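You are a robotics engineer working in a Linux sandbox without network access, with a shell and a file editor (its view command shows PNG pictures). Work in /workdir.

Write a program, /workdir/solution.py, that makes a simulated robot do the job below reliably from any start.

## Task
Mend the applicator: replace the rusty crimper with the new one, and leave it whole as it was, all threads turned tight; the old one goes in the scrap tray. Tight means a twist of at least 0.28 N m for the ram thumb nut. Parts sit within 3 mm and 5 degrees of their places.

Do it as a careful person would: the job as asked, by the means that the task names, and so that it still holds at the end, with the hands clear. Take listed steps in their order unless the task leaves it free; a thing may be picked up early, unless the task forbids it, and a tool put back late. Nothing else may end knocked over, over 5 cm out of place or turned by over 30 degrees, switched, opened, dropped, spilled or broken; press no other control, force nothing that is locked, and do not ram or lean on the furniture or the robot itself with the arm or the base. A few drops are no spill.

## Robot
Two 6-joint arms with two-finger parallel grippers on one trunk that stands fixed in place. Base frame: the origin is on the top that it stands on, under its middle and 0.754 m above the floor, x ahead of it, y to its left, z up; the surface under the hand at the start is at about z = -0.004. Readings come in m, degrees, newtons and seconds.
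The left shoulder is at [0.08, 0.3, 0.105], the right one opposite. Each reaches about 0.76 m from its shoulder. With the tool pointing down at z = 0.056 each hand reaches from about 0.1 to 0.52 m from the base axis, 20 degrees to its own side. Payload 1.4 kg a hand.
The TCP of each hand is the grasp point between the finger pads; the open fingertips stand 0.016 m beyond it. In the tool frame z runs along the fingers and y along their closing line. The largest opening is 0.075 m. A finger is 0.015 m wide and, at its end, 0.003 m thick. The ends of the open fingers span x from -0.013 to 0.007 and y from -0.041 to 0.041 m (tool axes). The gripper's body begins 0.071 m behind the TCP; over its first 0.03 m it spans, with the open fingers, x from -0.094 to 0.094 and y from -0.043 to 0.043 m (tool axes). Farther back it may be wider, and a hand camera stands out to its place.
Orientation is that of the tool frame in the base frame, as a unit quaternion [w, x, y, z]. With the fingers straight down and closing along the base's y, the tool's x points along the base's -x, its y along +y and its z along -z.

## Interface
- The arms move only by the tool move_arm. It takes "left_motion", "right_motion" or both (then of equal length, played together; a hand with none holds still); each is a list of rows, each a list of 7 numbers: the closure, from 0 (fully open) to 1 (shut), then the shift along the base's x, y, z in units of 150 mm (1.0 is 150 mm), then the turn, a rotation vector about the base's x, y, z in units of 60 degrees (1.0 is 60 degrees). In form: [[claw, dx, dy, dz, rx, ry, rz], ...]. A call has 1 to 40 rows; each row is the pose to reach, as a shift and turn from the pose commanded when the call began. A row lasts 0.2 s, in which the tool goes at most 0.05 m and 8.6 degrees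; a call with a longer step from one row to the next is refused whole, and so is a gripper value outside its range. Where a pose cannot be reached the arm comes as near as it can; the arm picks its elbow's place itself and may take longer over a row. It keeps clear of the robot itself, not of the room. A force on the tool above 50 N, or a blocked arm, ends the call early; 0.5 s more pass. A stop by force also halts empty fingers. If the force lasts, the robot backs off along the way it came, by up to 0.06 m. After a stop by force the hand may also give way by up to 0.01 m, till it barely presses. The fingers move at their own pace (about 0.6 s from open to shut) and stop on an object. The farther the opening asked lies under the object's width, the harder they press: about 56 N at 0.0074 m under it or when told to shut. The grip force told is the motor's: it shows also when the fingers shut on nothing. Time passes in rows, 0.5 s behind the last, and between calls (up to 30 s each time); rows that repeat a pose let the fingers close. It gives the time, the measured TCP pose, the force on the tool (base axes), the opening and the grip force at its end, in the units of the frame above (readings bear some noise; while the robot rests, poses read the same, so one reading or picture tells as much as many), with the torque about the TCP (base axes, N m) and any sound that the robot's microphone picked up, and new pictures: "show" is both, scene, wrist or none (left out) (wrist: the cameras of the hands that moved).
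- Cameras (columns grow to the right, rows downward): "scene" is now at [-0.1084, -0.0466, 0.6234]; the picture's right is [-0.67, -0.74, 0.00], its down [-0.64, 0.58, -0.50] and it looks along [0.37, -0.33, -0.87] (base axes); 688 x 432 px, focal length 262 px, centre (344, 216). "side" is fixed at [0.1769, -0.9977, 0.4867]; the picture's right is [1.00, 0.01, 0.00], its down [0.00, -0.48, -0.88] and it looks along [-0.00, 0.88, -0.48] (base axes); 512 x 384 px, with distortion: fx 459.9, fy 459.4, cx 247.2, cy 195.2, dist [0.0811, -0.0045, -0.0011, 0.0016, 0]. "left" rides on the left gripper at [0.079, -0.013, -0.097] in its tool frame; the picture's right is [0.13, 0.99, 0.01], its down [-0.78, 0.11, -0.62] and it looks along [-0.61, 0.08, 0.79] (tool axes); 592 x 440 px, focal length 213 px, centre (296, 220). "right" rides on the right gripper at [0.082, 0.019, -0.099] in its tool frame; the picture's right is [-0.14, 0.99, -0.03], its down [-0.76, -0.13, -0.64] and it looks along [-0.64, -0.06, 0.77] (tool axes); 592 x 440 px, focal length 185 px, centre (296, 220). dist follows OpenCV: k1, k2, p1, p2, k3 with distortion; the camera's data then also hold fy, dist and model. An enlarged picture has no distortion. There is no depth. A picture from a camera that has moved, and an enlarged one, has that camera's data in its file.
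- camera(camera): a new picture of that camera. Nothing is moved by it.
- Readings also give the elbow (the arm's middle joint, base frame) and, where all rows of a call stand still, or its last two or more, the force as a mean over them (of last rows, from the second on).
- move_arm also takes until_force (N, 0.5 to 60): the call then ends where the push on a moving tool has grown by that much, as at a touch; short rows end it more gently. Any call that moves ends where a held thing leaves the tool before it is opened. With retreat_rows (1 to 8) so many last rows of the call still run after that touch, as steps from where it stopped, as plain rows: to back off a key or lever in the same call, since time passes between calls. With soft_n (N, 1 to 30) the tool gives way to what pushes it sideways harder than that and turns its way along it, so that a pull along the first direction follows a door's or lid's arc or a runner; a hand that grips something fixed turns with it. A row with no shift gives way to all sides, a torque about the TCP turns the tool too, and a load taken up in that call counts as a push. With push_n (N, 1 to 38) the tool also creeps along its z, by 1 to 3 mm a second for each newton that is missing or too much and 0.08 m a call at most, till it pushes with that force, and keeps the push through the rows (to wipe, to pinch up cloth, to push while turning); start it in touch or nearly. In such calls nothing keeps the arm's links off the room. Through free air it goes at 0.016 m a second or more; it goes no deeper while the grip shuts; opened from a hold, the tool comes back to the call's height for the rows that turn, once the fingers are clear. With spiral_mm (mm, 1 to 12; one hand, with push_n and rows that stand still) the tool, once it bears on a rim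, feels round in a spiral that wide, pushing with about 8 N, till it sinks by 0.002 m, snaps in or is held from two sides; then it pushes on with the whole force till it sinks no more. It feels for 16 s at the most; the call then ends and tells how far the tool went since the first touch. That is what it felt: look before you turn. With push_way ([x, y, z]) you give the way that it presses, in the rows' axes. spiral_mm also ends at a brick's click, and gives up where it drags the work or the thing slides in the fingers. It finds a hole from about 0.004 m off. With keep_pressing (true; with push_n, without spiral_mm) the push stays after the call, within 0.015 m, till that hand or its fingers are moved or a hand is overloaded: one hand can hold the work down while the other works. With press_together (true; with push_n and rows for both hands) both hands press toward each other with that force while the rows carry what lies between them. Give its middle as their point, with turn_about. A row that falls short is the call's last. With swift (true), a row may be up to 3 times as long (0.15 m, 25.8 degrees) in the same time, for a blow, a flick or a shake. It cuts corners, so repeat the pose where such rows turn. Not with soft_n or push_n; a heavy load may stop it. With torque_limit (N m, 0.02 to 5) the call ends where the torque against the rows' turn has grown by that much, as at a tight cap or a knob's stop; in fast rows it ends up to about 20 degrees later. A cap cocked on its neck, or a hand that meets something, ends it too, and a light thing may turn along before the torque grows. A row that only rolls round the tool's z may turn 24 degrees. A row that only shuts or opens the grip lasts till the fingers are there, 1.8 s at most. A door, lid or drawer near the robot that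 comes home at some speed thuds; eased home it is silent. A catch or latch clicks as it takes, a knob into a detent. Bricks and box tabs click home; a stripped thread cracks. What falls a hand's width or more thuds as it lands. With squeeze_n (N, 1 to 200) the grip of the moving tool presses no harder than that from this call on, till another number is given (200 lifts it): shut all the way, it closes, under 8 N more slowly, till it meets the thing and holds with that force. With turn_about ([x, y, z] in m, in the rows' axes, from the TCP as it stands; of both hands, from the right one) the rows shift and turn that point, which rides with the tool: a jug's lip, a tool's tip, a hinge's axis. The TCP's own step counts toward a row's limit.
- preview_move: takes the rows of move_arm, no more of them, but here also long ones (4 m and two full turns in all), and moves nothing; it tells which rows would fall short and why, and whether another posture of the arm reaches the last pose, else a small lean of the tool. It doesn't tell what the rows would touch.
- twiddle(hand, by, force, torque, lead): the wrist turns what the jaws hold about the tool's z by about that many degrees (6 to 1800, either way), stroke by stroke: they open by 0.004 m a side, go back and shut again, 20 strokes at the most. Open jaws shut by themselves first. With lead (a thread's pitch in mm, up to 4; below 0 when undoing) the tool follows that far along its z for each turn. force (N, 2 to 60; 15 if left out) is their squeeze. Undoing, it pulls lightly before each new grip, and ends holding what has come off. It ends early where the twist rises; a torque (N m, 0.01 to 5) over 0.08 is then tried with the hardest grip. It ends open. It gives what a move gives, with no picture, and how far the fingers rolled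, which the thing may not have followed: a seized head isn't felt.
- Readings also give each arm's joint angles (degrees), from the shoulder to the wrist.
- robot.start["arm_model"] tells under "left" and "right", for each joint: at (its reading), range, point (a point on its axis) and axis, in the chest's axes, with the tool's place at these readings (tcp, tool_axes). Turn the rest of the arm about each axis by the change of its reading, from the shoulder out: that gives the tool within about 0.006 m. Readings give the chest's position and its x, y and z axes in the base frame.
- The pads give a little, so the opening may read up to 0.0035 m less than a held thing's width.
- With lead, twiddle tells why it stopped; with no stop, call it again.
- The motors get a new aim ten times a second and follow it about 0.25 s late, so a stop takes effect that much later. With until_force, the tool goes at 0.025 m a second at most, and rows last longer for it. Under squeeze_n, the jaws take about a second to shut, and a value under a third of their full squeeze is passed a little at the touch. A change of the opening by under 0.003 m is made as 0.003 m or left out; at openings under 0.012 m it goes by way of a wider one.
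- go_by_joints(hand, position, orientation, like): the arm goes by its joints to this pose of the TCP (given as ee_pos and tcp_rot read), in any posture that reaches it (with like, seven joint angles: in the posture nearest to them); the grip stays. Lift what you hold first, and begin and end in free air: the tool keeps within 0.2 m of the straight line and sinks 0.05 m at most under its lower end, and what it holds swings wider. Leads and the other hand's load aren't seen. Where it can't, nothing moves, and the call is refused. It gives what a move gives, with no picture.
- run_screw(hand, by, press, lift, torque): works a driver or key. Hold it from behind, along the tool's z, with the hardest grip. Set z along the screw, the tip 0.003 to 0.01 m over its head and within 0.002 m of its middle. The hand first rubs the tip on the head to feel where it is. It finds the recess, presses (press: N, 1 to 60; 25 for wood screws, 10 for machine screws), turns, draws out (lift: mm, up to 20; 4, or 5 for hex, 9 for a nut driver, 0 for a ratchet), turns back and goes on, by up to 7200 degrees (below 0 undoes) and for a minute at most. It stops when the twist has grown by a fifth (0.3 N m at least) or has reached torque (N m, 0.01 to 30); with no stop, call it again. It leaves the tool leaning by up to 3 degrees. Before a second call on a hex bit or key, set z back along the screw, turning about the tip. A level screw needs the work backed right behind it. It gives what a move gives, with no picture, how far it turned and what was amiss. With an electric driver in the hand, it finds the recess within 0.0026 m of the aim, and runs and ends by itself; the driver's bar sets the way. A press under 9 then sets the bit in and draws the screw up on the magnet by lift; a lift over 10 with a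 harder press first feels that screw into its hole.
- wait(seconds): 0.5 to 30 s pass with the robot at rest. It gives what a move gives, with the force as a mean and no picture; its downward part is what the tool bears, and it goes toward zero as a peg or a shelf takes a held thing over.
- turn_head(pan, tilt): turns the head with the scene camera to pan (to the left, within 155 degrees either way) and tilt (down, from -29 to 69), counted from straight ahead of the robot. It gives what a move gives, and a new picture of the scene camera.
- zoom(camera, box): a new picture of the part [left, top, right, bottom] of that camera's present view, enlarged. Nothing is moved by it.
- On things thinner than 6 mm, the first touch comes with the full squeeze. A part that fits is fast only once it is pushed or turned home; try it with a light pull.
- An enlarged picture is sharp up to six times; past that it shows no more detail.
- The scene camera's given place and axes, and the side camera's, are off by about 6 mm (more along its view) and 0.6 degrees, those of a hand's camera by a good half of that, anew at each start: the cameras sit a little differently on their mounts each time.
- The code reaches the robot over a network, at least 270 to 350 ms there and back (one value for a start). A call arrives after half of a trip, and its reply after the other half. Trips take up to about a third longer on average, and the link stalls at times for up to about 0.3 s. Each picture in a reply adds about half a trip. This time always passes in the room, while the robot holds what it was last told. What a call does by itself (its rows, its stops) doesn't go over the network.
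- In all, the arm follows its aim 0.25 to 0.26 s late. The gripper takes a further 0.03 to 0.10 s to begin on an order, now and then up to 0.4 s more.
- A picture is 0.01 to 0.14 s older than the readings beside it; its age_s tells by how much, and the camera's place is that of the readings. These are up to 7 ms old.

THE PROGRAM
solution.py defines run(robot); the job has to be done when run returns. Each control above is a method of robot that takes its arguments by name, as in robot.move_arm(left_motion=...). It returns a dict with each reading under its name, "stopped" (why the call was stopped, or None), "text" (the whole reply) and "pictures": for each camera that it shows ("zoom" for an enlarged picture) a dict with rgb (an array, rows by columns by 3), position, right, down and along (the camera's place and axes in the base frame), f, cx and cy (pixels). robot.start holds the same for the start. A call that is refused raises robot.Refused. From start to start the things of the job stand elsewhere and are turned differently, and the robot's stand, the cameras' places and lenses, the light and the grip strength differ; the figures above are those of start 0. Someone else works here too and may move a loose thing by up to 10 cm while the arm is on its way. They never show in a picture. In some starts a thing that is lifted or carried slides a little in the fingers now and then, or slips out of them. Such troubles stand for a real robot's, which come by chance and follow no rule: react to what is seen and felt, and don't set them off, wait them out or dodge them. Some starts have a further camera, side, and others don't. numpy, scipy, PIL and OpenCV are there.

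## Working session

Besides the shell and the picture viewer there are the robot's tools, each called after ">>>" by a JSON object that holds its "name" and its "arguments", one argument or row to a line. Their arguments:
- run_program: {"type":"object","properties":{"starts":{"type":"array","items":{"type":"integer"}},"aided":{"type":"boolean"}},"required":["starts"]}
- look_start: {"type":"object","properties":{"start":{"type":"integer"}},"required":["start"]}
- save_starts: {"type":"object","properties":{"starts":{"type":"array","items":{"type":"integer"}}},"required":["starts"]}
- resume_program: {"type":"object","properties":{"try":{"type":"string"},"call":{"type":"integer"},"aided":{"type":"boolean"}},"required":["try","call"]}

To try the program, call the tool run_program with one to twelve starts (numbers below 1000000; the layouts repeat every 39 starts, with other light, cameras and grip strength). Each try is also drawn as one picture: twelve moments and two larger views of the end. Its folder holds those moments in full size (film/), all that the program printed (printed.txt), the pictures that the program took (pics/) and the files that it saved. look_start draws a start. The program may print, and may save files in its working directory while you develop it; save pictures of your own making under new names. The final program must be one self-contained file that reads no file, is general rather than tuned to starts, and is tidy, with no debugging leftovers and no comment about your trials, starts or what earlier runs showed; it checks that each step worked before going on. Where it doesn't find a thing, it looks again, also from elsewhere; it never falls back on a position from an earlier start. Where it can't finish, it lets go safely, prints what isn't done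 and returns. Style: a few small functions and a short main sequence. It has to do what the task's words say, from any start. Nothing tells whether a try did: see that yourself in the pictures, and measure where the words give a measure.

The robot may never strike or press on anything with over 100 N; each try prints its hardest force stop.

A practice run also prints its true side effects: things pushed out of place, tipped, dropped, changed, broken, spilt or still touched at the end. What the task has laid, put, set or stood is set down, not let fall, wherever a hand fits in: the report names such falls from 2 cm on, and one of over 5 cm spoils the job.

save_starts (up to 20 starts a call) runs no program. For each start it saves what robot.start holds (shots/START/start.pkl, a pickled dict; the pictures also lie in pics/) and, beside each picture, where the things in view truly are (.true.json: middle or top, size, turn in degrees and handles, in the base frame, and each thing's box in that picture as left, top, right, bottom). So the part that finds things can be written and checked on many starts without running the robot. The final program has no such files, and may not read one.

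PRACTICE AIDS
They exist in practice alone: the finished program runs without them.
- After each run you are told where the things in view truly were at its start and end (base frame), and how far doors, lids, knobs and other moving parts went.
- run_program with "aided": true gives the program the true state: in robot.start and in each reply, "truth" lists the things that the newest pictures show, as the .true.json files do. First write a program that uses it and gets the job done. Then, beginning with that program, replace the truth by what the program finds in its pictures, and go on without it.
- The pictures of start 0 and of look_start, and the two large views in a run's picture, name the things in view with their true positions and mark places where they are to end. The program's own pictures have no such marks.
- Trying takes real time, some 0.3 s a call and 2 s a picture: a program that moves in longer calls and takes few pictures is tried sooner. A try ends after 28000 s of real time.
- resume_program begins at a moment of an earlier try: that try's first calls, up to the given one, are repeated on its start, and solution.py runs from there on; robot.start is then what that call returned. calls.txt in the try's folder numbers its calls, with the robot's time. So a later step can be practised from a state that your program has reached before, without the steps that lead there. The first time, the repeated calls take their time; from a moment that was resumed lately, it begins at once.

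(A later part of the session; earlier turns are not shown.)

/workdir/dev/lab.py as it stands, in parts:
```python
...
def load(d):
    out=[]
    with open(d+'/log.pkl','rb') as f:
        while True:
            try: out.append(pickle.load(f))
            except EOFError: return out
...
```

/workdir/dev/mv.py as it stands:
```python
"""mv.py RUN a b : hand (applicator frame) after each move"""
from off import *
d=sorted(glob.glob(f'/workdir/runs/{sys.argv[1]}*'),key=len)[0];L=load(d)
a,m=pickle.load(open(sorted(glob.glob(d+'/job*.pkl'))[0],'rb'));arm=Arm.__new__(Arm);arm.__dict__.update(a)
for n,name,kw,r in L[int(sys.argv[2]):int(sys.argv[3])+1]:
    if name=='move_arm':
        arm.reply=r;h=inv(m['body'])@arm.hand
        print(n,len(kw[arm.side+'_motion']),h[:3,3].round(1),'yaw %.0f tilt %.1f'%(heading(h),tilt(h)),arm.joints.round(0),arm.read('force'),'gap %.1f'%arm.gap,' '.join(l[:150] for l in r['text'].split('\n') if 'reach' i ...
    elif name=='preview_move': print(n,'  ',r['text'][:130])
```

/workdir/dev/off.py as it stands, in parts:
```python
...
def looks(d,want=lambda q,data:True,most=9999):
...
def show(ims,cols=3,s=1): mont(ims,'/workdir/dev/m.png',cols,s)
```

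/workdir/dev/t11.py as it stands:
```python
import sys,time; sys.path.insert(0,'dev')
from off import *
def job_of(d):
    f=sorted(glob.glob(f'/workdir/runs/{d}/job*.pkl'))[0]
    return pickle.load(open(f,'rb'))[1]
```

```bash
cd /workdir; sed -n 930,1350p dev/sol.py
```

```text
        inward = pose((self.arm.foot - hand[:3, 3]) * [5, 5, 0] / self.arm.polar(hand)[1])
        return self.arm.reaches([raised(hand, 45), raised(hand, -3), inward @ hand], opening)

    def can_handle(self, part, at, hold):
        return self.gets_to(part, at @ hold, part.opening(hold))

    def holds_for(self, part, goal):
        return [hold for hold in part.holds() if goal is None or self.can_handle(part, goal, hold)]

    def choose_hold(self, part, holds):
        """The first of these holds that the hand gets to; after each miss, a later one."""
        usable = (hold for hold in holds if self.can_handle(part, part.pose, hold))
        return [None, *islice(usable, part.misses + 1)][-1]

    def holding(self):
        return -3.5 < self.arm.gap - self.held.width < 2.5

    def check_load(self):
        part = self.held
        if part and not self.holding():
            if not part.mounted:
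                part.pose, part.lost = self.arm.hand @ inv(self.hold), True
            self.let_go()
            self.arm.slide(raised(self.arm.hand, 25))
            raise Trouble(f"the {part.name} is not between the fingers")

    def close_on(self, part, hold):
        self.arm.grip(0)
        self.held, self.hold, self.arm.load = part, hold, part.solids(inv(hold))
        part.mounted &= self.holding()
        self.check_load()

    def let_go(self):
        self.arm.grip(min(75, max(self.held.width, self.arm.gap) + 14))
        self.held, self.arm.load = None, []

    def measure_hold(self):
        """See how the part sits between the fingers."""
        part, hand = self.held, self.arm.hand
        guess, self.arm.load = hand @ inv(self.hold), []
        picture = self.arm.look(part.solids(guess), 40 if part.is_nut else 15)
        match = best_of(picture.fit(part.shape, guess, self.IN_HAND, reach) for reach in (2, 4, 8))
        if match.support > .5:
            self.hold = inv(match.pose) @ hand
        self.arm.load = part.solids(inv(self.hold))
        return match.support > .5

    def take(self, part, hold):
        """Grasp a part, if it still lies as it was seen; tells whether it did."""
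        arm, expected, face = self.arm, part.pose, part.face
        arm.opening, part.misses = part.opening(hold), part.misses + 1
        self.travel(raised(expected @ hold, 30))
        if not (part.mounted or self.sight(part) and part.face == face and norm(difference(part.pose, expected)) < 12):
            return False
        hand = part.pose @ hold
        arm.slide(raised(hand, 14))
        arm.settle(raised(hand, 0 if part.mounted else 12))
        if not part.mounted:
            arm.slide(hand, 3)
        if difference(arm.hand, hand)[2] > 4:    # a finger stands on something beside the part
            arm.grip(part.width + 3)
            arm.slide(raised(hand, -2), 3)
        self.close_on(part, part.squared(inv(part.pose) @ arm.hand))
        part.misses = 0
        return True

    def way_out(self, part):
        """The direction that takes a part away from the applicator, or else toward the open table."""
        x, y, _ = (inv(self.body) @ part.pose)[:3, 3]
        way = self.body[:3, :3] @ [x - np.clip(x, -75, 45), y, 0]
        if norm(way) > 80:
            way = difference(next(self.open_places(part.pose)), part.pose)[:3] * [1, 1, 0]
        return way / norm(way)

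    def pushes(self, part):
        """Beginning and end of each stroke with which the shut fingers might push a part into the open."""
        corners, way = np.vstack(part.shape.solids), self.way_out(part)
        middle = (corners.min(0) + corners.max(0)) * [.5, .5, 1]
        sides = sorted([*np.eye(3)[:2], *-np.eye(3)[:2]], key=lambda side: part.pose[:3, :3] @ side @ way)
        for side in np.roll(sides[:3], -part.misses, 0):
            start = moved(part.pose, middle + side * (np.ptp(corners, axis=0) / 2 + 9)) + [0, 0, FINGERTIP - 5]
            shift = pose((.35 * way - part.pose[:3, :3] @ side) * [45, 45, 0])
            if self.arm.polar(shift @ part.pose)[1] > min(140, self.arm.polar(part.pose)[1] - 5):
                for yaw in sorted(range(0, 360, 30), key=lambda yaw: yaw % 90):
                    hand = pointing_down(start, heading(part.pose) + yaw)
                    yield hand, shift @ hand

    def push(self, part):
        """Push a part that cannot be grasped as it lies."""
        arm = self.arm
        stroke = next((ends for ends in self.pushes(part) if all(self.gets_to(part, hand, 0) for hand in ends)), None)
        part.lost, part.misses = True, part.misses + 1
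        if stroke is None:
            raise Trouble(f"the {part.name} is out of reach")
        arm.opening = 0
        self.travel(raised(stroke[0], 25))
        arm.settle(raised(stroke[0], 12), 1.5)
        arm.slide(stroke[0], 3)
        arm.follow([arm.aim_for(stroke[1])], 5, until_force=12)
        arm.slide(raised(arm.hand, 30))

    def turn_over(self, nut, hold):
        """Stand a nut upright by quarter turns: take it leaning one way, and set it down leaning the other."""
        def leaning(by):
            return pose(turn=(0, by, 0)) @ pointing_down((0, 0, 14), 180)

        yaws = [lambda bearing, by=by: bearing + by for by in (90, -90, 60, -60, 120, -120)]
        places = self.open_places(self.arm.lookout(self.arm.polar(nut.pose)[0], 300), 95, 95, yaws)
        holds = hold, raised(leaning(35), 5), raised(leaning(-35), 12)
        place = next(place for place in places if all(self.can_handle(nut, place, way) for way in holds))
        if not self.take(nut, hold):
            return
        self.set_down(place)
        for _ in range(4):
            pivot = pose(nut.shape.solids[0].mean(0))
            if nut.face and not nut.lost and self.take(nut, pivot @ leaning(35)):
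                self.release(nut.pose @ pose((0, 0, 13), (0, -36 if nut.face == ASLANT else -70, 0)) @ inv(pivot))
                nut.face = ON_SIDE if nut.face == UPSIDE_DOWN else UPRIGHT

    def lay_better(self, part):
        """Move a part that the hand cannot take plainly to a place where it can."""
        hold = self.choose_hold(part, part.awkward_holds(self.arm.polar(part.pose)[0]))
        if hold is None or part.misses % 5 == 4:
            self.push(part)
        elif part.face:
            self.turn_over(part, hold)
        else:
            place = self.free_place(part, part.squared(hold))
            if self.take(part, hold):
                self.set_down(place)

    def fetch(self, part, goal):
        """Get hold of a part so that it can be brought to the goal."""
        for _ in range(6):
            if part.lost:
                self.find(part)
            hold = None if part.face else self.choose_hold(part, self.holds_for(part, goal))
            if hold is None and part.mounted:
                raise Trouble(f"the {part.name} is out of reach")
            if hold is None or part.misses > 1 and not part.mounted:
                self.lay_better(part)
            elif self.take(part, hold):
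                return
        raise Trouble(f"the {part.name} could not be grasped")

    def release(self, place):
        """Lower the held part till it bears, and let it go."""
        arm, hand = self.arm, place @ self.hold
        self.travel(raised(hand, 14))
        arrived = arm.slide(raised(hand, -1), 4)
        self.check_load()
        if not arrived or difference(arm.hand, hand)[2] > 12:
            raise Trouble(f"something is in the way of the {self.held.name}")
        self.let_go()
        arm.slide(raised(hand, 30), 12)

    def set_down(self, place):
        """Put the held part down, and see that it lies there."""
        part = self.held
        self.release(place)
        part.pose = place
        if not self.sight(part):
            raise Trouble(f"the {part.name} does not lie where it was put")


# ---------------------------------------------------------------- the job

class Repair(Bench):
    """The steps of the repair. Each can be begun anew after a mishap."""
    # Twists in N m as the wrist reads them, with its own friction: a nut that has come down,
    # one that is tight, and one that is tight with a good margin.
    SEATED, TIGHT, FIRM = .24, .42, .55

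    def see_body(self):
        """The applicator's pose as the camera sees it from here."""
        picture = self.arm.look(self.fixed(BODY))
        match = picture.fit(sized(BODY, self.scale), self.body, [1, 1, 1, .3, .3, .3], 3, self.fixed(STACK))
        return level(match.pose[:3, 3], heading(match.pose)) if match.support > .75 else self.body

    def rise_of(self, part):
        """How far above its seat the camera sees a part on the studs; None if it is not there."""
        seat = self.see_body() @ part.home
        picture = self.arm.look(part.solids(seat), 25)
        screens = self.fixed(STUDS) + [s for n in self.nuts if n.mounted and n is not part for s in n.solids()]
        matches = [picture.fit(part.shape, raised(seat, z), [.5, .5, 4, .5, .5, 1], 2, screens)
                   for z in np.arange(0, self.over_studs(part, 0), 3)]
        enough = max(.5, best_of(matches).support - .1)
        return min((m.pose[2, 3] - seat[2, 3] for m in matches if m.support > enough), key=abs, default=None)

    def lift_off(self, part):
        """Draw the held part straight up off the studs."""
        hand, top = self.arm.hand, self.over_studs(part, 0)
        self.arm.slide(raised(hand, top + 10), 5)
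        part.mounted = self.arm.hand[2, 3] < hand[2, 3] + top + 2
        self.check_load()
        if part.mounted:
            self.arm.slide(hand)
            self.let_go()
            raise Trouble(f"the {part.name} does not come off")

    def lower_on(self, part, depth):
        """Lead the held part onto the studs, down to so far above its seat."""
        arm, top = self.arm, self.over_studs(part, 0)
        self.travel(raised(self.body @ part.home @ self.hold, top + 10))
        for nudge in ((0, 0), (0, 0), (1.5, 0), (-1.5, 0)):
            if part.face or not self.measure_hold() or tilt(self.hold) > 12:
                break
            hand = self.see_body() @ part.home @ pose((*nudge, 0)) @ self.hold
            arm.settle(raised(hand, top + 4), .7)
            arm.slide(raised(hand, top - 7), 2)
            self.check_load()
            if arm.hand[2, 3] < hand[2, 3] + top - 3.5:
                arm.slide(raised(hand, depth - 3), 4)
                self.check_load()
                if arm.hand[2, 3] < hand[2, 3] + depth + 3:
                    part.pose, part.mounted = self.body @ part.home, True
                    return
            else:    # it stands on the studs' tips, which tells how high it sits in the fingers
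                self.hold = raised(self.hold, arm.hand[2, 3] - hand[2, 3] - top)
            arm.slide(raised(self.body @ part.home @ self.hold, top + 8))
            self.check_load()
        self.set_down(self.free_place(part))
        raise Trouble(f"the {part.name} did not go onto the studs")

    def stroke(self, nut, rise, rolls):
        """Poses of the hand round a nut on its stud, at these angles of the wrist."""
        seat = raised(self.body @ nut.home, np.clip(rise, 0, THREAD))
        return [level(seat[:3, 3], self.arm.polar(seat)[0] + roll) @ nut.holds()[0] for roll in rolls]

    def widest_stroke(self, nut):
        """The angles, anticlockwise, through which the wrist has room to turn a nut."""
        for span in range(224, 31, -32):
            for first in range(-112, 113 - span, 16):
                rolls = np.arange(first, first + span + 1, NOTCH)
                hands = [raised(hand, -3) for hand in self.stroke(nut, 0, rolls[::4])]
                if self.arm.reaches(hands, nut.opening(hands[0])):
                    return rolls
        raise Trouble("there is no room to turn the thumb nut")

    def turn(self, hands, pace=8.5, **options):
        """Turn the hand through these poses; gives the number of the one that it got to."""
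        arm = self.arm
        ways = hands[::-max(1, int(pace / NOTCH))][::-1]
        arm.follow([arm.aim_for(hand) for hand in ways], turn=pace, swift=pace > 8.5, **options)
        return nearest(hands, arm.hand)

    def grip_anew(self, nut, hands):
        """Let go of a nut on its stud, and take it again at the beginning of this stroke."""
        self.let_go()
        self.turn(hands[nearest(hands, self.arm.hand)::-1], 25)
        self.arm.settle(hands[0], 1.2)
        self.close_on(nut, self.hold)

    def unscrew(self, nut):
        """Undo a nut stroke by stroke, till a light pull lifts it."""
        arm, rolls, turns = self.arm, self.widest_stroke(nut), 0
        hands = self.stroke(nut, 0, rolls)
        arm.opening = nut.opening(hands[0])
        self.travel(raised(hands[0], 28))
        arm.settle(raised(hands[0], 20), 2)
        arm.settle(hands[0], 1.2)
        self.close_on(nut, nut.holds()[0])
        while turns < THREAD / PITCH + 4:
            nut.free_turns = turns
            turns += max(self.turn(hands), 4) * NOTCH / 360
            if turns > 2.5 and self.holding():
                before = arm.hand
                self.hold = inv(raised(self.body @ nut.home, THREAD)) @ before
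                arm.slide(raised(before, 11))
                if arm.hand[2, 3] > before[2, 3] + 7 and self.holding():
                    arm.slide(raised(before, 25))
                    nut.mounted = False
                    return self.check_load()
                if self.holding():
                    arm.slide(before)
            hands = self.stroke(nut, turns * PITCH, rolls)
            self.grip_anew(nut, hands)
        self.let_go()
        raise Trouble("the thumb nut does not come off")

    def is_tight(self, twists):
        """Whether these readings show a firm twist, or one that is tight where the pads slip before that."""
        strained = sum(twist > self.SEATED for twist in twists)
        return sum(twist > np.interp(strained, [12, 30], [self.FIRM, self.TIGHT]) for twist in twists) >= 2

    def feel_round(self, hands, twists):
        """Turn step by step and note the twist, till it is tight or the grip shifts; gives how far it got."""
        at, last = 0, len(hands) - 1
        while at < last and not self.is_tight(twists):
            strained = max(twists[-6:], default=0) > self.SEATED
            at = min(last, at + (1 if strained else 4))
            self.turn([hands[at]], 2.5 if strained else 8.5)
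            twists.append(self.arm.read("ft_torque")[2])
            if not self.holding() or apart(self.arm.hand, hands[at]) > 4:
                break
        return at

    def screw_down(self, nut, rolls):
        """Run the held nut down its stud; tells whether it got tight."""
        hands = [self.body @ nut.home @ level((0, 0, THREAD - 3), roll - rolls[len(rolls) // 2]) @ self.hold
                 for roll in rolls[len(rolls) // 2:]]
        turns, twists = 0, []
        while turns < THREAD / PITCH + 4:
            free = turns + len(hands) * NOTCH / 360 < nut.free_turns
            at = self.turn(hands, torque_limit=self.FIRM) if free else 0
            turns += (at + self.feel_round(hands[at:], twists)) * NOTCH / 360
            if self.is_tight(twists):
                return True
            hands = self.stroke(nut, THREAD - turns * PITCH, rolls)
            self.grip_anew(nut, hands)
        return False

    def pick_up(self, part, goal=None):
        """Get a part into the hand and clear of the applicator."""
        if self.held is part:
            return
        if part.lost:
            self.find(part)
        if part.mounted and part.is_nut:
            return self.unscrew(part)
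        self.fetch(part, goal)
        if part.mounted:
            self.lift_off(part)

    def lay_aside(self, part):
        """Take a part off, and see that it lies clear of the studs and the tray."""
        for _ in range(6):
            if part.lost:
                self.find(part)
            if part.mounted or self.held:
                place = self.free_place(part)
                self.pick_up(part, place)
                if part.is_nut:
                    self.hold = level((0, 0, 0), 180 - heading(self.hold)) @ self.hold
                return self.set_down(place)
            if min(apart(part.pose, self.body), apart(part.pose, self.tray)) > 70:
                return
            self.lay_better(part)
        raise Trouble(f"the {part.name} lies in the way")

    def tray_below(self):
        """Whether the tray is still where it was seen."""
        picture = self.arm.look()
        spots = moved(self.tray, lines(oblong(-60, 60, -32, 32), 0, gap=4)[:, :3])
        spots = spots[picture.shows(spots)]
        return len(spots) < 10 or is_red(picture.colours(picture.pixels(spots)[None])).mean() > .75

    def scrap(self, part):
        """Lay a part into the scrap tray, and see that it lies inside."""
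        self.find_tray()
        self.pick_up(part)
        middle = pose((17 * self.scale, 0, 0))
        places = [self.tray @ level((0, 0, 0), yaw + half) @ inv(middle) for yaw in (0, 20, -20) for half in (0, 180)]
        place = next((p for p in places if self.can_handle(part, p, self.hold)), None)
        if place is None:
            raise Trouble("the scrap tray is out of reach")
        self.travel(raised(place @ self.hold, 50))
        if not self.tray_below():
            raise Trouble("the scrap tray is not where it was")
        self.set_down(place)
        self.find_tray()
        if np.any(abs(inv(self.tray) @ part.pose @ middle)[:2, 3] > 28):
            raise Trouble(f"the {part.name} does not lie in the tray")

    def mount(self, part):
        """Put a part back on the studs, a nut turned tight, and see that it sits on its seat."""
        seat = self.body @ part.home
        self.pick_up(part, None if part.is_nut else seat)
        if part.is_nut:
            rolls = self.widest_stroke(part)[::-1]
            midway = inv(seat) @ self.stroke(part, 0, rolls)[len(rolls) // 2]
            self.hold = level((0, 0, 0), heading(midway) - heading(self.hold)) @ self.hold
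        self.lower_on(part, THREAD * part.is_nut)
        tight = not part.is_nut or self.screw_down(part, rolls)
        self.let_go()
        self.arm.slide(raised(self.arm.hand, 28), 12)
        rise = self.rise_of(part)
        if not tight or rise is None or abs(rise) > 2.5:
            raise Trouble(f"the {part.name} is not home")

    def withdraw(self):
        """Put down what is still held, and take the hand out of the way."""
        if self.held and not self.held.mounted:
            with suppress(Trouble):
                persist(lambda: self.held and self.set_down(self.free_place(self.held)))
        if self.held:
            self.let_go()
        self.travel(self.arm.lookout(self.arm.polar(self.body)[0] + 45, 200, 160))


def persist(action, *things):
    """Do a step, and begin it anew if it goes wrong."""
    for left in range(6, -1, -1):
        try:
            return action(*things)
        except Trouble as trouble:
            if not left:
                raise
            print(f"Trying again: {trouble}.")


def run(robot):
    job = None
    try:
        sides = ["left", "right"][::1 if robot.start["head pan, tilt"][0] > 0 else -1]
        arms = [Arm(robot, side) for side in sides]
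        job = Repair(*persist(lambda: calibrate(*find_applicator(arms))))
        job.find(job.new)
        job.find_tray()
        for part in job.nuts + job.plates:
            persist(job.lay_aside, part)
        persist(job.scrap, job.rusty)
        for part in [job.new] + job.plates[::-1] + job.nuts:
            persist(job.mount, part)
        print("The applicator is mended.")
    except (Trouble, robot.Refused) as trouble:
        print(f"The repair is not finished: {trouble}.")
    if job:
        job.withdraw()
```

```bash
cd /workdir; cat dev/whole.py; cat dev/tt.sh; cat dev/tr.sh; ls runs | tail -8; df -h . | tail -1
```

```text
import sys; sys.path.insert(0,'/workdir/dev')
import wrap
def run(robot): wrap.whole(robot)
#!/bin/bash
# tt.sh RUN a b : compact trace between calls a and b
awk -v a=$2 -v b=$3 '$1>=a && $1<=b' /workdir/runs/$1/trace.txt | sed -E 's/ +/ /g; s/\[ /[/g; s/ t [0-9.]+ real [0-9]+//; s/ Tz[-0-9.]+//; s/thumb nut/nut/g; s/outer punch/punch/g; s/([0-9])\.[0-9]?([] ])/\1\2/g; s/ +\]/]/g' | cut -c1-130
#!/bin/bash
# tr.sh RUN [before] : show context of troubles
awk -v B=${2:-8} '{a[NR]=$0} /!!/ && !(p) {for(i=NR-B;i<=NR;i++) if(i>last) print substr(a[i],1,170); last=NR; print "--"} {p=/!!/}' /workdir/runs/$1/trace.txt
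030_start1014
030_start1015
030_start1016
030_start1017
031_start1018
031_start1019
031_start1020
031_start1021
/dev/vda        252G   11G   71G  13% /
```

```bash
cd /workdir; cat dev/wrap.py; cat dev/drops4.py; cat dev/v.py
```

```text
import sys,pickle,time,functools; sys.path.insert(0,'/workdir/dev')
import numpy as np, cv2, sol
from sol import *
from lab import Rec,things
np.set_printoptions(precision=1,suppress=True,linewidth=220)
TAG=[''];LOG=open('trace.txt','w',buffering=1);R=[None];DEPTH=[0];T0=time.time()
def log(*a): print(f'{R[0].n-1:4d}'+'  '*DEPTH[0],*a,file=LOG)
_look=Arm.look
def look(self,*a,**k):
    p=_look(self,*a,**k); p.n=self.robot.n-1
    with open('looks.pkl','ab') as f: pickle.dump(dict(n=p.n,camera=p.camera,screens=p.screens,hand=p.camera@inv(self.mount),tag=TAG[0]),f)
    return p
Arm.look=look
def keep(arm,name,**more):
    d=dict(arm.__dict__);d.pop('robot');d['lens']=dict(d['lens']);d['reply']={k:v for k,v in d['reply'].items() if k!='pictures'};pickle.dump((d,more),open(name+'.pkl','wb'))
def back(robot,f):
    R[0]=robot
    d,more=pickle.load(open(f,'rb'));arm=Arm.__new__(Arm);arm.__dict__.update(d);arm.robot=robot;return arm,more
def keepjob(job):
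    if R[0].n<2: return
    d=dict(job.__dict__);d.pop('arm');keep(job.arm,f'job{R[0].n-1}',**d)
def backjob(robot,f):
    arm,d=back(robot,f);job=Repair.__new__(Repair);job.__dict__.update(d);job.arm=arm;return job
def brief(r): return ' | '.join(l for l in r['text'].split('\n') if not l.startswith(('left_','right_','chest','head','clock','left joints','right joints','stops so far')))
def state(arm,ref=None): return f"{'' if ref is None else difference(arm.hand,ref)} F{arm.read('force')} Tz{arm.read('ft_torque')[2]} gap{arm.gap:.1f}"
def say(arm,tag,ref=None): print(tag,arm.robot.n-1,'t',arm.reply['clock'],state(arm,ref),brief(arm.reply))
def rel(s,T): return None if T is None else as_step(inv(s.body)@T)
def holdtxt(h): return f'{h[:3,3]} yaw {heading(h):.1f} tilt {tilt(h):.1f}'
def trace(cls,name,after=None,enter=False):
    if not hasattr(cls,name): return
    f=getattr(cls,name)
    @functools.wraps(f)
    def g(s,*a,**k):
        nm=name+' '+' '.join(x.name for x in a if isinstance(x,Part));old=TAG[0]
        if cls is not Arm and cls is not Picture: TAG[0]=nm
        if enter:
            if DEPTH[0]==0 and isinstance(s,Bench): keepjob(s)
            log('>',nm,'t',s.arm.reply['clock'],'real',int(time.time()-T0));DEPTH[0]+=1
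        try: r=f(s,*a,**k)
        except Trouble as e: log('!!',nm,e);raise
        finally: DEPTH[0]-=enter;TAG[0]=old
        t=after and after(s,r,*a)
        if t: log(nm,t)
        return r
    setattr(cls,name,g)
FITS=[]
trace(Picture,'fit',lambda s,r,*a:FITS.append(r.support))
def top(n): return '%.2f'%max(FITS[-n:])
trace(Arm,'follow',lambda s,r,*a:brief(s.reply)[:200].strip())
trace(Arm,'slide',lambda s,r,h,*a:state(s,h) if TAG[0].startswith(('lower_on','release','take','unscrew','lift_off','pull')) else None)
trace(Arm,'settle',lambda s,r,h,*a:state(s,h) if not TAG[0].startswith('grip_anew') else None)
trace(Bench,'spot',lambda s,r,p,pic,ar,rad,*a:(rad<50 or r.support>.5) and f'r{rad} {r.support:.2f} face {r[2]} {rel(s,r.pose)}')
trace(Bench,'find_tray',lambda s,r:str(rel(s,s.tray)),True)
trace(Bench,'free_place',lambda s,r,*a:str(rel(s,r)))
trace(Bench,'close_on',lambda s,r,*a:f'gap {s.arm.gap-a[0].width:.1f} {holdtxt(s.hold)}' if not TAG[0].startswith('grip_anew') else None)
trace(Bench,'measure_hold',lambda s,r,*a:f'{top(3)} {holdtxt(s.hold)}')
trace(Repair,'see_body',lambda s,r:f'{top(1)} {rel(s,r)}')
trace(Repair,'rise_of',lambda s,r,*a:f'{r and round(r,1)} '+' '.join('%.2f'%x for x in FITS[-int(np.ceil(s.over_studs(a[0],0)/3)):][:4]))
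trace(Repair,'turn',lambda s,r,h,*a:f'{r}/{len(h)-1} {state(s.arm,h[-1])}' if not TAG[0].startswith(('grip_anew','feel')) and r<len(h)-2 else None)
trace(Repair,'feel_round',lambda s,r,h,tw:r and f'{r}/{len(h)-1} {state(s.arm,h[r])} '+' '.join('%d'%(100*t) for t in tw[-16:]))
trace(Repair,'widest_stroke',lambda s,r,*a:f'{r[0]}..{r[-1]} free {a[0].free_turns:.2f}')
trace(Repair,'tray_below',lambda s,r:str(r))
trace(Bench,'choose_hold',lambda s,r,*a:'None' if r is None else holdtxt(r))
trace(Repair,'grip_anew')
trace(Bench,'confirm',lambda s,r,*a:str(r))
for n in('find','fetch','set_down','push','turn_over'): trace(Bench,n,None,True)
for n in('lift_off','lower_on','unscrew','screw_down','lay_aside','scrap','mount','withdraw'): trace(Repair,n,None,True)
def begin(robot):
    R[0]=Rec(robot);return R[0]
_cal=sol.calibrate
def cal(arm,*a):
    arm,body,k=_cal(arm,*a);log(arm.side,'body',body[:3,3],round(heading(body),1),'k %.3f'%k,'off',arm.offsets,'stand',as_step(arm.stand)[3:5],'sag',arm.sag[1:3]*2500);return arm,body,k
sol.calibrate=cal
def whole(robot):
    import shutil;shutil.copy('/workdir/dev/sol.py','sol_used.py')
    sol.run(begin(robot));print('real',int(time.time()-T0))
"""recovery drill: each part is dropped several times on its way from the studs"""
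import sys,os; sys.path.insert(0,'/workdir/dev')
from wrap import *
import wrap,shutil
def drill(job,part,rng,place):
    arm=job.arm
    if part.is_nut: job.hold=level((0,0,0),180-heading(job.hold))@job.hold
    job.travel(raised(job.body@part.home@job.hold,part and job.over_studs(part,16)))
    ways=arm.route(raised(place@job.hold,14),job.floor);aims=[x for a,b in zip([arm.aim]+ways,ways) for x in between(a,b,25,8)]
    far=rng.uniform(12,85);k=next((i for i,a in enumerate(aims) if apart(a,aims[0])>far),len(aims)-1);k=min(k,len(aims)-2)
    rows=arm.rows(aims[:k+2],0)[arm.side+'_motion']
    for r in rows[k:]: r[0]=.4
    arm.reply=arm.robot.move_arm(**{arm.side+'_motion':rows});arm.aim=arm.told if arm.reply['stopped'] else aims[k+1];arm.opening=45
    log('DROPPED',part.name,int(far))
    with suppress(Trouble): job.check_load()
    persist(job.lay_aside,part);persist(job.pick_up,part,None if part.is_nut else job.body@part.home)
    if part.is_nut and not job.measure_hold(): log('HOLD NOT SEEN')
def run(robot):
    shutil.copy('/workdir/dev/sol.py','sol_used.py')
    seed=int(os.getcwd().split('start')[-1].split('_')[0]);rng=np.random.default_rng(seed)
    robot=begin(robot);sides=["left","right"][::1 if robot.start["head pan, tilt"][0]>0 else -1]
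    arms=[Arm(robot,s) for s in sides];job=Repair(*sol.calibrate(*find_applicator(arms)))
    job.find(job.new);job.find_tray()
    def few(action,*things):
        nf=0
        for left in range(6,-1,-1):
            try: return action(*things)
            except Trouble as t:
                nf+='not found' in str(t) or 'reach' in str(t)
                if not left or nf>1: raise
    globals()['persist']=few
    res=[]
    for p in job.nuts+job.plates:
        n=robot.n
        try:
            place=job.free_place(p);persist(job.pick_up,p,place)
            for i in range(3):
                n=robot.n;drill(job,p,rng,place);res.append(f'{p.name[0]}{n}:{robot.n-n}');log('RESULT',res[-1:])
            persist(job.lay_aside,p)
        except Trouble as t:
            res.append(f'{p.name[0]}{n}:FAIL {t}');p.lost=True;log('RESULT',res[-1:])
            if job.held: job.let_go()
    print(*res);job.withdraw()
"""v.py RUN n n n ... : show the looks at these calls"""
import sys; sys.path.insert(0,'/workdir/dev')
from off import *
P={p.n:p for p in looks(sys.argv[1])};ims=[]
for a in sys.argv[2:]:
    im=P[int(a)].rgb if a.isdigit() else cv2.imread(glob.glob(f'/workdir/runs/{sys.argv[1]}/film/{a[1:]}_*')[0])[:,:,::-1]
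    im=cv2.resize(im,(400,297),interpolation=cv2.INTER_AREA).copy();cv2.putText(im,a,(2,14),0,.5,(0,255,0),1);ims.append(im)
show(ims,4)
```

```bash
cd /workdir; dev/tt.sh 031_start1019 518 560 | grep -v 'r72\|> find\|free_place\|settle\|slide' | head -40; echo ....; dev/tt.sh 031_start1019 661 720 | grep -v 'r72\|> find\|free_place\|settle\|slide' | head -40; grep body runs/031_start1019/trace.txt | head -1; tail -5 runs/031_start1019/printed.txt
```

```text
 519 close_on clamp plate gap -1 [-0 -1 16] yaw 180 tilt 0.1
 519 RESULT ['c499:21']
 521 DROPPED clamp plate 19
 523 > lay_aside clamp plate
 528 spot clamp plate r40 0.90 face 0 [-67 190 7 -34 -10 -29]
 531 spot clamp plate r40 0.48 face 0 [-60 200 8 -34 0 -10]
 534 spot clamp plate r40 0.46 face 0 [-57 192 15 -36 -0 1]
 537 spot clamp plate r40 0.52 face 0 [-68 190 4 -40 -14 -45]
 537 confirm clamp plate False
 538 spot clamp plate r40 -0.10 face 0 [-7 -174 0 8 1 -5]
 538 confirm clamp plate False
 539 spot clamp plate r40 0.47 face 0 [-228 253 7 -37 0 16]
 539 confirm clamp plate False
 541 spot clamp plate r40 0.62 face 0 [74 11 0 13 8 92]
 541 confirm clamp plate False
 542 spot clamp plate r40 0.47 face 0 [-76 29 7 0 -0 -0]
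 542 confirm clamp plate False
 543 spot clamp plate r40 0.51 face 0 [-76 28 7 0 -0 -0]
 543 confirm clamp plate False
 545 spot clamp plate r40 0.47 face 0 [-77 28 7 -16 14 8]
 545 confirm clamp plate False
 546 spot clamp plate r40 0.53 face 0 [-76 28 8 0 -0 -0]
 546 confirm clamp plate False
 547 spot clamp plate r40 0.51 face 1 [-219 256 1 0 0 -64]
 547 confirm clamp plate False
 551 spot clamp plate r40 0.90 face 0 [177 187 7 -59 -0 1]
 554 spot clamp plate r40 0.66 face 0 [177 190 4 -56 -0 1]
 554 confirm clamp plate True
 554 > fetch clamp plate
 556 choose_hold clamp plate None
 556 choose_hold clamp plate None
 556 > push clamp plate
 558 !! push clamp plate the clamp plate is out of reach
 558 !! fetch clamp plate the clamp plate is out of reach
....
 661 close_on punch gap -1 [-0 0 16] yaw -180 tilt 0.2
 661 > lift_off punch
 664 DROPPED punch 48
 666 > lay_aside punch
 671 spot punch r40 0.90 face 0 [-71 195 -4 -2 55 168]
 674 spot punch r40 0.46 face 0 [-56 211 -7 -0 0 -8]
 677 spot punch r40 0.64 face 0 [-71 195 0 -4 88 154]
 680 spot punch r40 0.90 face 0 [-71 197 -7 -3 70 162]
 680 confirm punch True
 680 > fetch punch
 682 choose_hold punch None
 682 choose_hold punch None
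 682 > push punch
 689 !! push punch the punch is out of reach
 689 !! fetch punch the punch is out of reach
 693 spot punch r40 0.88 face 0 [-163 197 0 -46 -0 2]
 696 spot punch r40 0.78 face 0 [-163 192 1 -55 -0 2]
 696 confirm punch True
 696 > fetch punch
 698 choose_hold punch None
 698 choose_hold punch None
 698 > push punch
 707 !! push punch the hand did not get to its place
 707 !! fetch punch the hand did not get to its place
 712 spot punch r40 0.64 face 0 [-63 195 13 8 61 156]
 712 confirm punch False
 713 spot punch r40 0.72 face 0 [-164 208 13 -44 3 -9]
 716 spot punch r40 0.52 face 0 [-164 205 15 -49 5 -9]
 719 spot punch r40 0.43 face 0 [-166 199 10 0 0 0]
  26 left body [269.4 159.9  -3.2] -95.6 k 0.936 off [0.  0.7 1.2 2.2 1.4 1.5] stand [-0.4 -1.3] sag [0.7 2.2]
t99:42 t141:54 t195:23 t290:73 t363:88 t451:24 c499:21 c520:FAIL the clamp plate is out of reach o663:FAIL the outer punch is out of reach b1052:41 b1093:81 b1174:23
```

```bash
cd /workdir/dev; python v.py 031_start1019 525 526 527 528 551 554 671 693 2>&1 | tail -3; python - <<'E'
import pickle
f=open('/workdir/runs/031_start1019/looks.pkl','rb');L=[]
while True:
    try: L.append(pickle.load(f))
    except EOFError: break
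print([(l['n']) for l in L if 519<l['n']<560 or 660<l['n']<700])
E
```

```text
    im=P[int(a)].rgb if a.isdigit() else cv2.imread(glob.glob(f'/workdir/runs/{sys.argv[1]}/film/{a[1:]}_*')[0])[:,:,::-1]
       ~^^^^^^^^
KeyError: 525
[526, 527, 528, 530, 531, 533, 534, 536, 537, 538, 539, 540, 541, 542, 543, 544, 545, 546, 547, 549, 550, 551, 553, 554, 558, 669, 670, 671, 673, 674, 676, 677, 679, 680, 684, 691, 692, 693, 695, 696]
```

View /workdir/dev/m.png

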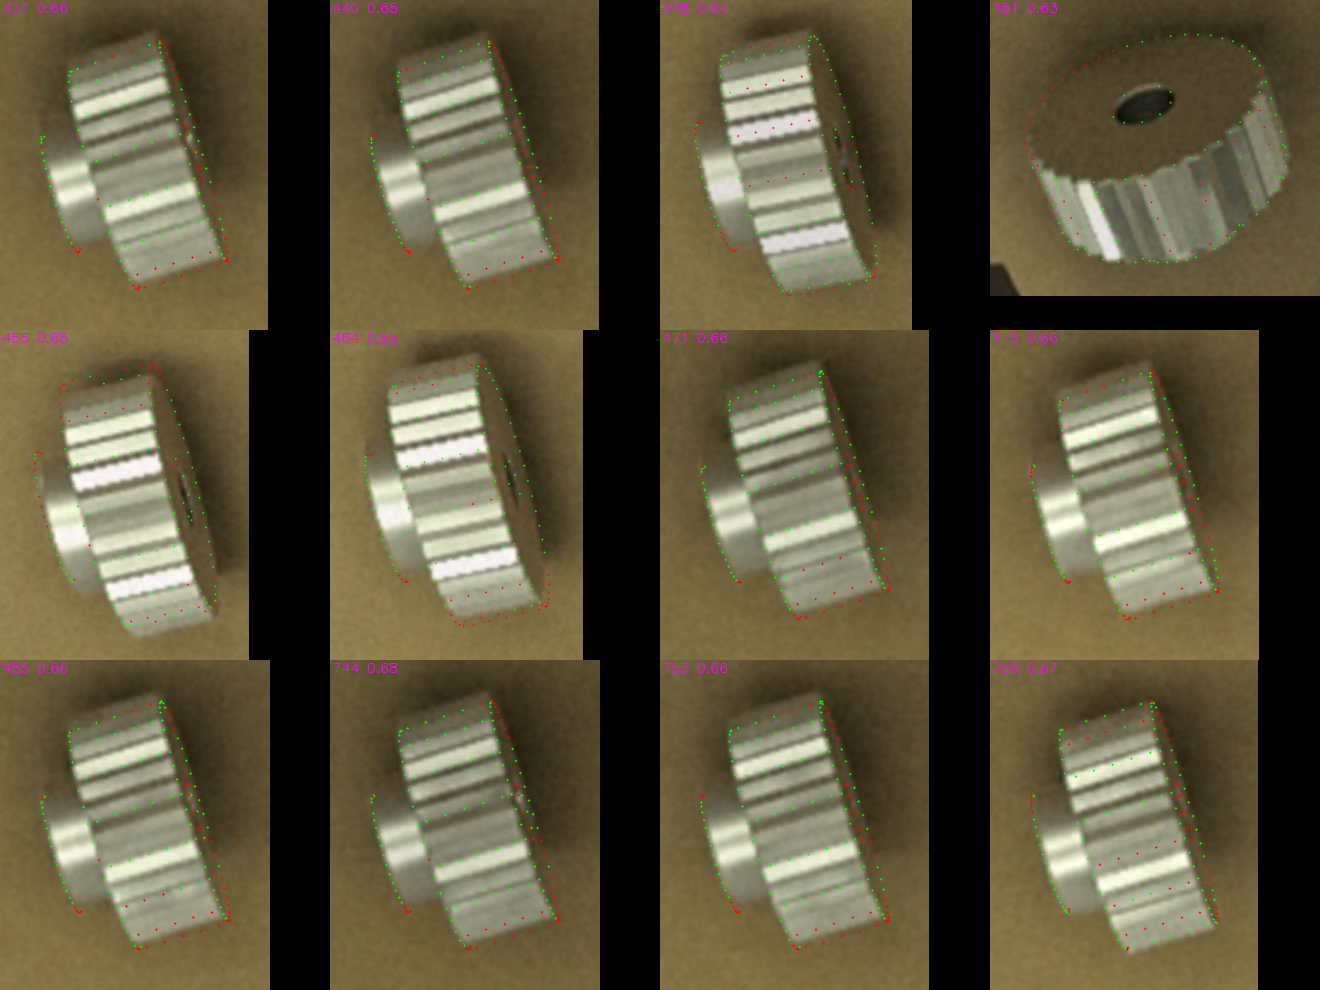

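```bash
cd /workdir/dev; python v.py 031_start1019 526 527 528 551 554 671 693 f08 2>&1 | tail -3
```

```text
(no output)
```

View /workdir/dev/m.png

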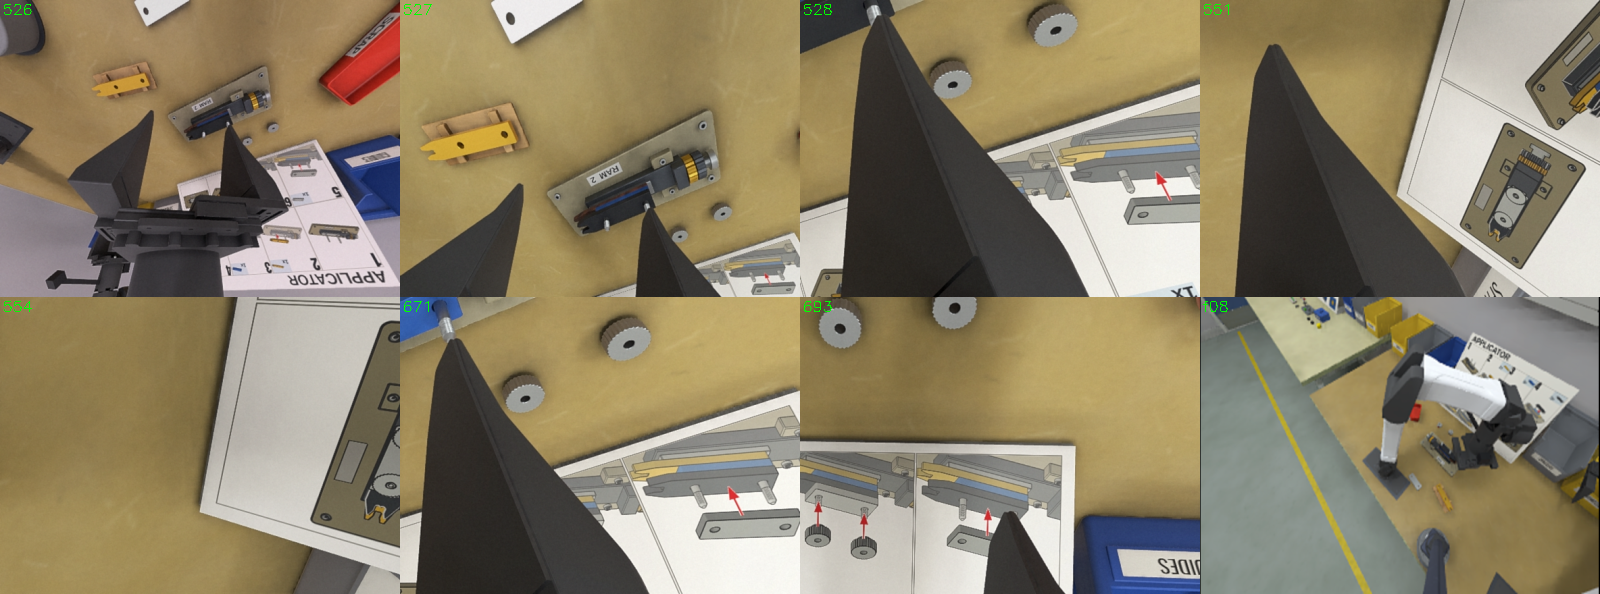

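```bash
cd /workdir/dev; cat t21.py; cat t13.py | head -40; ls ../runs/031_start1019/*.pkl | head -40 | xargs -n1 basename | tr '\n' ' '
```

```text
from t13 import *
ims=[]
for d in sorted(glob.glob('/workdir/runs/02[678]_*')):
    d=d.split('/')[-1];b=bench(d,range(6));P=looks(d,lambda q,c:abs(c['f']-b.arm.lens['f'])<1 and q['tag'].startswith(('find','free','turn_over')),30)
    f0=b.arm.lens['f'];n=0;first=None
    for p in P:
        if abs(p.f-f0)<1 and p.tag.startswith(('find','free','turn_over')) and n<40:
            b.arm.look=lambda p=p:p;b.map_table();n+=1
            if first is None: first=p
    im,v=first.from_above(pose((*b.arm.foot[:2],b.body[2,3])),b.GRID);im=(im*(v[...,None]*.7+.3)).astype('u1')
    for t,c in((18,(0,255,0)),(64,(255,0,255))):
        cv2.drawContours(im,cv2.findContours((b.off_table<t).astype('u1'),cv2.RETR_LIST,cv2.CHAIN_APPROX_SIMPLE)[0],-1,c,2)
    im=cv2.resize(im[50:550,230:560][::-1],None,fx=.6,fy=.6,interpolation=cv2.INTER_AREA).copy();cv2.putText(im,f'{d[9:]} {n}',(2,12),0,.45,(255,255,0),1);ims.append(im)
show(ims,9)
"""offline: run spot over stored pictures"""
from t11 import *
def bench(d,mounted=()):
    a,J=pickle.load(open(sorted(glob.glob(f'/workdir/runs/{d}/job*.pkl'))[0],'rb'));arm=Arm.__new__(Arm);arm.__dict__.update(a);b=Repair(arm,J['body'],J['scale'])
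    for i,p in enumerate(b.parts): p.mounted=i in mounted;p.lost=not p.mounted
    return b
def search(b,part,p):
    places=[(x,y,6) for x in range(-420,421,140) for y in range(-280,281,140)]+[(0,0,z) for z in (30,50,70)]
    return sorted([b.spot(part,p,q,72,1.8) for q in moved(b.body,places)],key=lambda s:-s.support)
def txt(b,s): return '%.2f f%s %s'%(s.support,s[2],s.pose is not None and as_step(inv(b.body)@s.pose).round().astype(int).tolist())
def tile(b,part,p,s,name):
    sh=part.shapes[s.face];pts=moved(s.pose,p.facing(sh,s.pose)[:,:3])
    im=crop(p,draw(p,pts,2),pts,2,25,220).copy();cv2.putText(im,name+' %.2f'%s.support,(2,12),0,.45,(255,0,255),1);return im
if __name__=='__main__':
  ims=[]
  for run in sys.argv[1:]:
    d='024_start'+run;P=[p for p in looks(d) if p.tag.startswith('drop')]
    for i,p in enumerate(P):
        b=bench(d,range(i//3+1,6));part=b.parts[i//3];t=time.time()
        S=search(b,part,p);S[0].support>.55 and print(run,p.n,part.name[:5],txt(b,S[0]))
        if S[0].support>.65: ims.append(tile(b,part,p,S[0],f'{run} {p.n} {part.name[:5]}'))
  show(ims,8)
job1009.pkl job102.pkl job1042.pkl job1050.pkl job1055.pkl job1078.pkl job1096.pkl job1104.pkl job1177.pkl job1185.pkl job1196.pkl job1207.pkl job129.pkl job144.pkl job152.pkl job198.pkl job206.pkl job217.pkl job230.pkl job26.pkl job293.pkl job301.pkl job33.pkl job366.pkl job375.pkl job388.pkl job40.pkl job402.pkl job454.pkl job463.pkl job474.pkl job489.pkl job497.pkl job502.pkl job510.pkl job523.pkl job554.pkl job558.pkl job565.pkl job619.pkl 
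```

```bash
cd /workdir/dev; cat > t25.py <<'E'
"""t25.py RUN n n: stored table maps at these job files"""
from t13 import *
d=sys.argv[1];ims=[]
for n in sys.argv[2:]:
    a,J=pickle.load(open(f'/workdir/runs/{d}/job{n}.pkl','rb'))
    im=np.dstack([J['bare']*120,J['table']*120,np.clip(J['off_table']*4,0,255)]).astype('u1')
    cv2.drawContours(im,cv2.findContours((J['off_table']<20).astype('u1'),cv2.RETR_LIST,cv2.CHAIN_APPROX_SIMPLE)[0],-1,(255,255,255),1)
    im=cv2.resize(im[:,200:][::-1],None,fx=.7,fy=.7,interpolation=cv2.INTER_AREA).copy();cv2.putText(im,n,(2,12),0,.45,(255,255,0),1);ims.append(im)
show(ims,6)
E
python t25.py 031_start1019 40 144 230 523 554
```

```text
(no output)
```

View /workdir/dev/m.png

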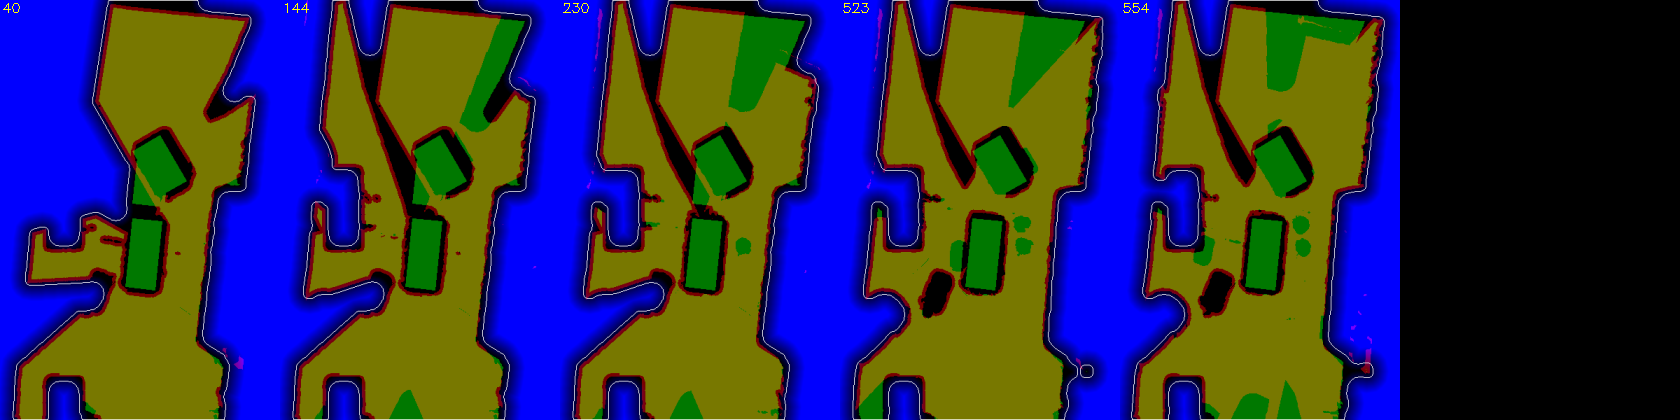

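```bash
cd /workdir; grep body runs/031_start1020/trace.txt | head -1; dev/tt.sh 031_start1020 158 330 | grep -v 'r72\|> find\|free_place\|slide\|confirm' | head -70
```

```text
  26 right body [ 256.7 -315.7    0.6] -86.8 k 1.034 off [ 0.   0.2  0.4  2.7 -1.5  4.7] stand [-0.3 -0.9] sag [1.5 1.6]
 158 follow right hand out of reach, approached as far as the arm can: row 5 (row 5: joint 6 at its end (1 is at the shoulder); sh
 158 !! turn_over nut something is in the way of the nut
 158 !! fetch nut something is in the way of the nut
 159 measure_hold 0.84 [7 1 24] yaw -179 tilt 35.3
 159 RESULT ['t99:61']
 161 DROPPED nut 32
 163 > lay_aside nut
 168 spot nut r40 0.69 face 1 [12 152 1 0 -0 -180]
 171 spot nut r40 0.75 face 1 [13 151 1 0 0 -178]
 171 > fetch nut
 171 choose_hold nut None
 171 > push nut
 178 settle [-0 0 1 0 -0 0] F[-1 0 0] gap0.0
 186 spot nut r40 0.74 face 1 [-12 156 0 0 -0 118]
 189 spot nut r40 0.81 face 1 [-11 155 0 -0 -0 119]
 190 choose_hold nut [-7 2 19] yaw -179 tilt 15.0
 190 > turn_over nut
 203 spot nut r40 0.72 face 1 [-10 155 0 0 -0 119]
 208 !! settle the hand did not get to its place
 208 !! turn_over nut the hand did not get to its place
 208 !! fetch nut the hand did not get to its place
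 208 > fetch nut
 209 choose_hold nut [-7 2 19] yaw -179 tilt 15.0
 209 > turn_over nut
 223 spot nut r40 0.75 face 1 [-10 156 0 0 -0 119]
 228 !! settle the hand did not get to its place
 228 !! turn_over nut the hand did not get to its place
 228 !! fetch nut the hand did not get to its place
 228 > fetch nut
 229 choose_hold nut [-7 2 19] yaw -179 tilt 15.0
 229 > turn_over nut
 243 spot nut r40 0.71 face 1 [-10 156 0 0 -0 121]
 248 !! settle the hand did not get to its place
 248 !! turn_over nut the hand did not get to its place
 248 !! fetch nut the hand did not get to its place
 248 > fetch nut
 249 choose_hold nut [-7 2 19] yaw -179 tilt 15.0
 249 > push nut
 256 settle [0 -0 1 -0 -0 0] F[0 -0 -0] gap0.0
 264 spot nut r40 0.84 face 1 [-5 158 1 0 -0 117]
 267 spot nut r40 0.76 face 1 [-5 158 1 0 0 117]
 268 choose_hold nut [-7 2 19] yaw -179 tilt 15.0
 268 > turn_over nut
 283 spot nut r40 0.81 face 1 [-5 159 1 0 0 118]
 288 !! settle the hand did not get to its place
 288 !! turn_over nut the hand did not get to its place
 288 !! fetch nut the hand did not get to its place
 288 > fetch nut
 289 choose_hold nut [-7 2 19] yaw -179 tilt 15.0
 289 > turn_over nut
 305 spot nut r40 0.83 face 1 [-5 159 1 0 -0 118]
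 310 !! settle the hand did not get to its place
 310 !! turn_over nut the hand did not get to its place
 310 !! fetch nut the hand did not get to its place
 310 > fetch nut
 311 choose_hold nut [-7 2 19] yaw -179 tilt 15.0
 311 > turn_over nut
 327 spot nut r40 0.81 face 1 [-4 158 1 0 0 -60]
 328 choose_hold nut [7 -2 19] yaw 0 tilt 15.0
 328 > turn_over nut
```

```bash
cd /workdir/dev; python v.py 031_start1020 168 171 186 189 203 223 264 327 2>&1 | tail -3; python mv.py 031_start1020 200 209 | cut -c1-200; python mv.py 031_start1020 155 159 | cut -c1-260
```

```text
200    every row is in reach
201    every row is in reach
202 17 [ -9.6 148.8  57.3] yaw -60 tilt 15.6 [  4.  12. 106.  43.  92. -33.] [-0.5 -0.1  2.1] gap 40.0 
204 4 [ -9.2 147.4  39.2] yaw -60 tilt 15.0 [  4.  14. 109.  40.  92. -34.] [-3.  -0.6  6.5] gap 39.6 
205 14 [ -8.3 147.5  38.9] yaw -60 tilt 15.3 [  4.  13. 109.  39.  92. -34.] [-1.4  1.   0.8] gap 40.0 
206 14 [ -8.8 147.8  38.1] yaw -60 tilt 15.3 [  4.  14. 109.  39.  92. -34.] [-5.3 -0.8  4.3] gap 40.0 
207 14 [ -7.6 148.4  36.9] yaw -59 tilt 15.7 [  4.  13. 110.  38.  92. -34.] [-8.2 -0.6  6.4] gap 39.6 
208 14 [ -8.  148.4  37. ] yaw -60 tilt 15.6 [  4.  14. 109.  39.  92. -34.] [-7.  -0.3 10.7] gap 39.6 
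209    every row is in reach
155 6 [ 172.  -174.5   24.9] yaw -82 tilt 35.0 [-46.  11. 132.  55. 121. -57.] [-0.9 -1.   0.4] gap 40.0 
156 2 [ 172.2 -175.1   24.9] yaw -82 tilt 35.0 [-47.  11. 132.  55. 121. -57.] [ 0.4 -0.6  0.8] gap 24.5 
157 19 [ 172.8 -191.6   43.4] yaw -87 tilt 33.9 [-100.   -5.  129.   66.   61. -115.] [0.2 0.1 0.1] gap 24.1 
158 6 [ 173.  -190.6   30.3] yaw -85 tilt 34.0 [-100.   -4.  131.   63.   61. -117.] [-0.4 -0.5  0.9] gap 24.1 right hand out of reach, approached as far as the arm can: row 5 (row 5: joint 6 at its end (1 is at the shoulder); short by 0.003 m and 1.0 degrees)
```

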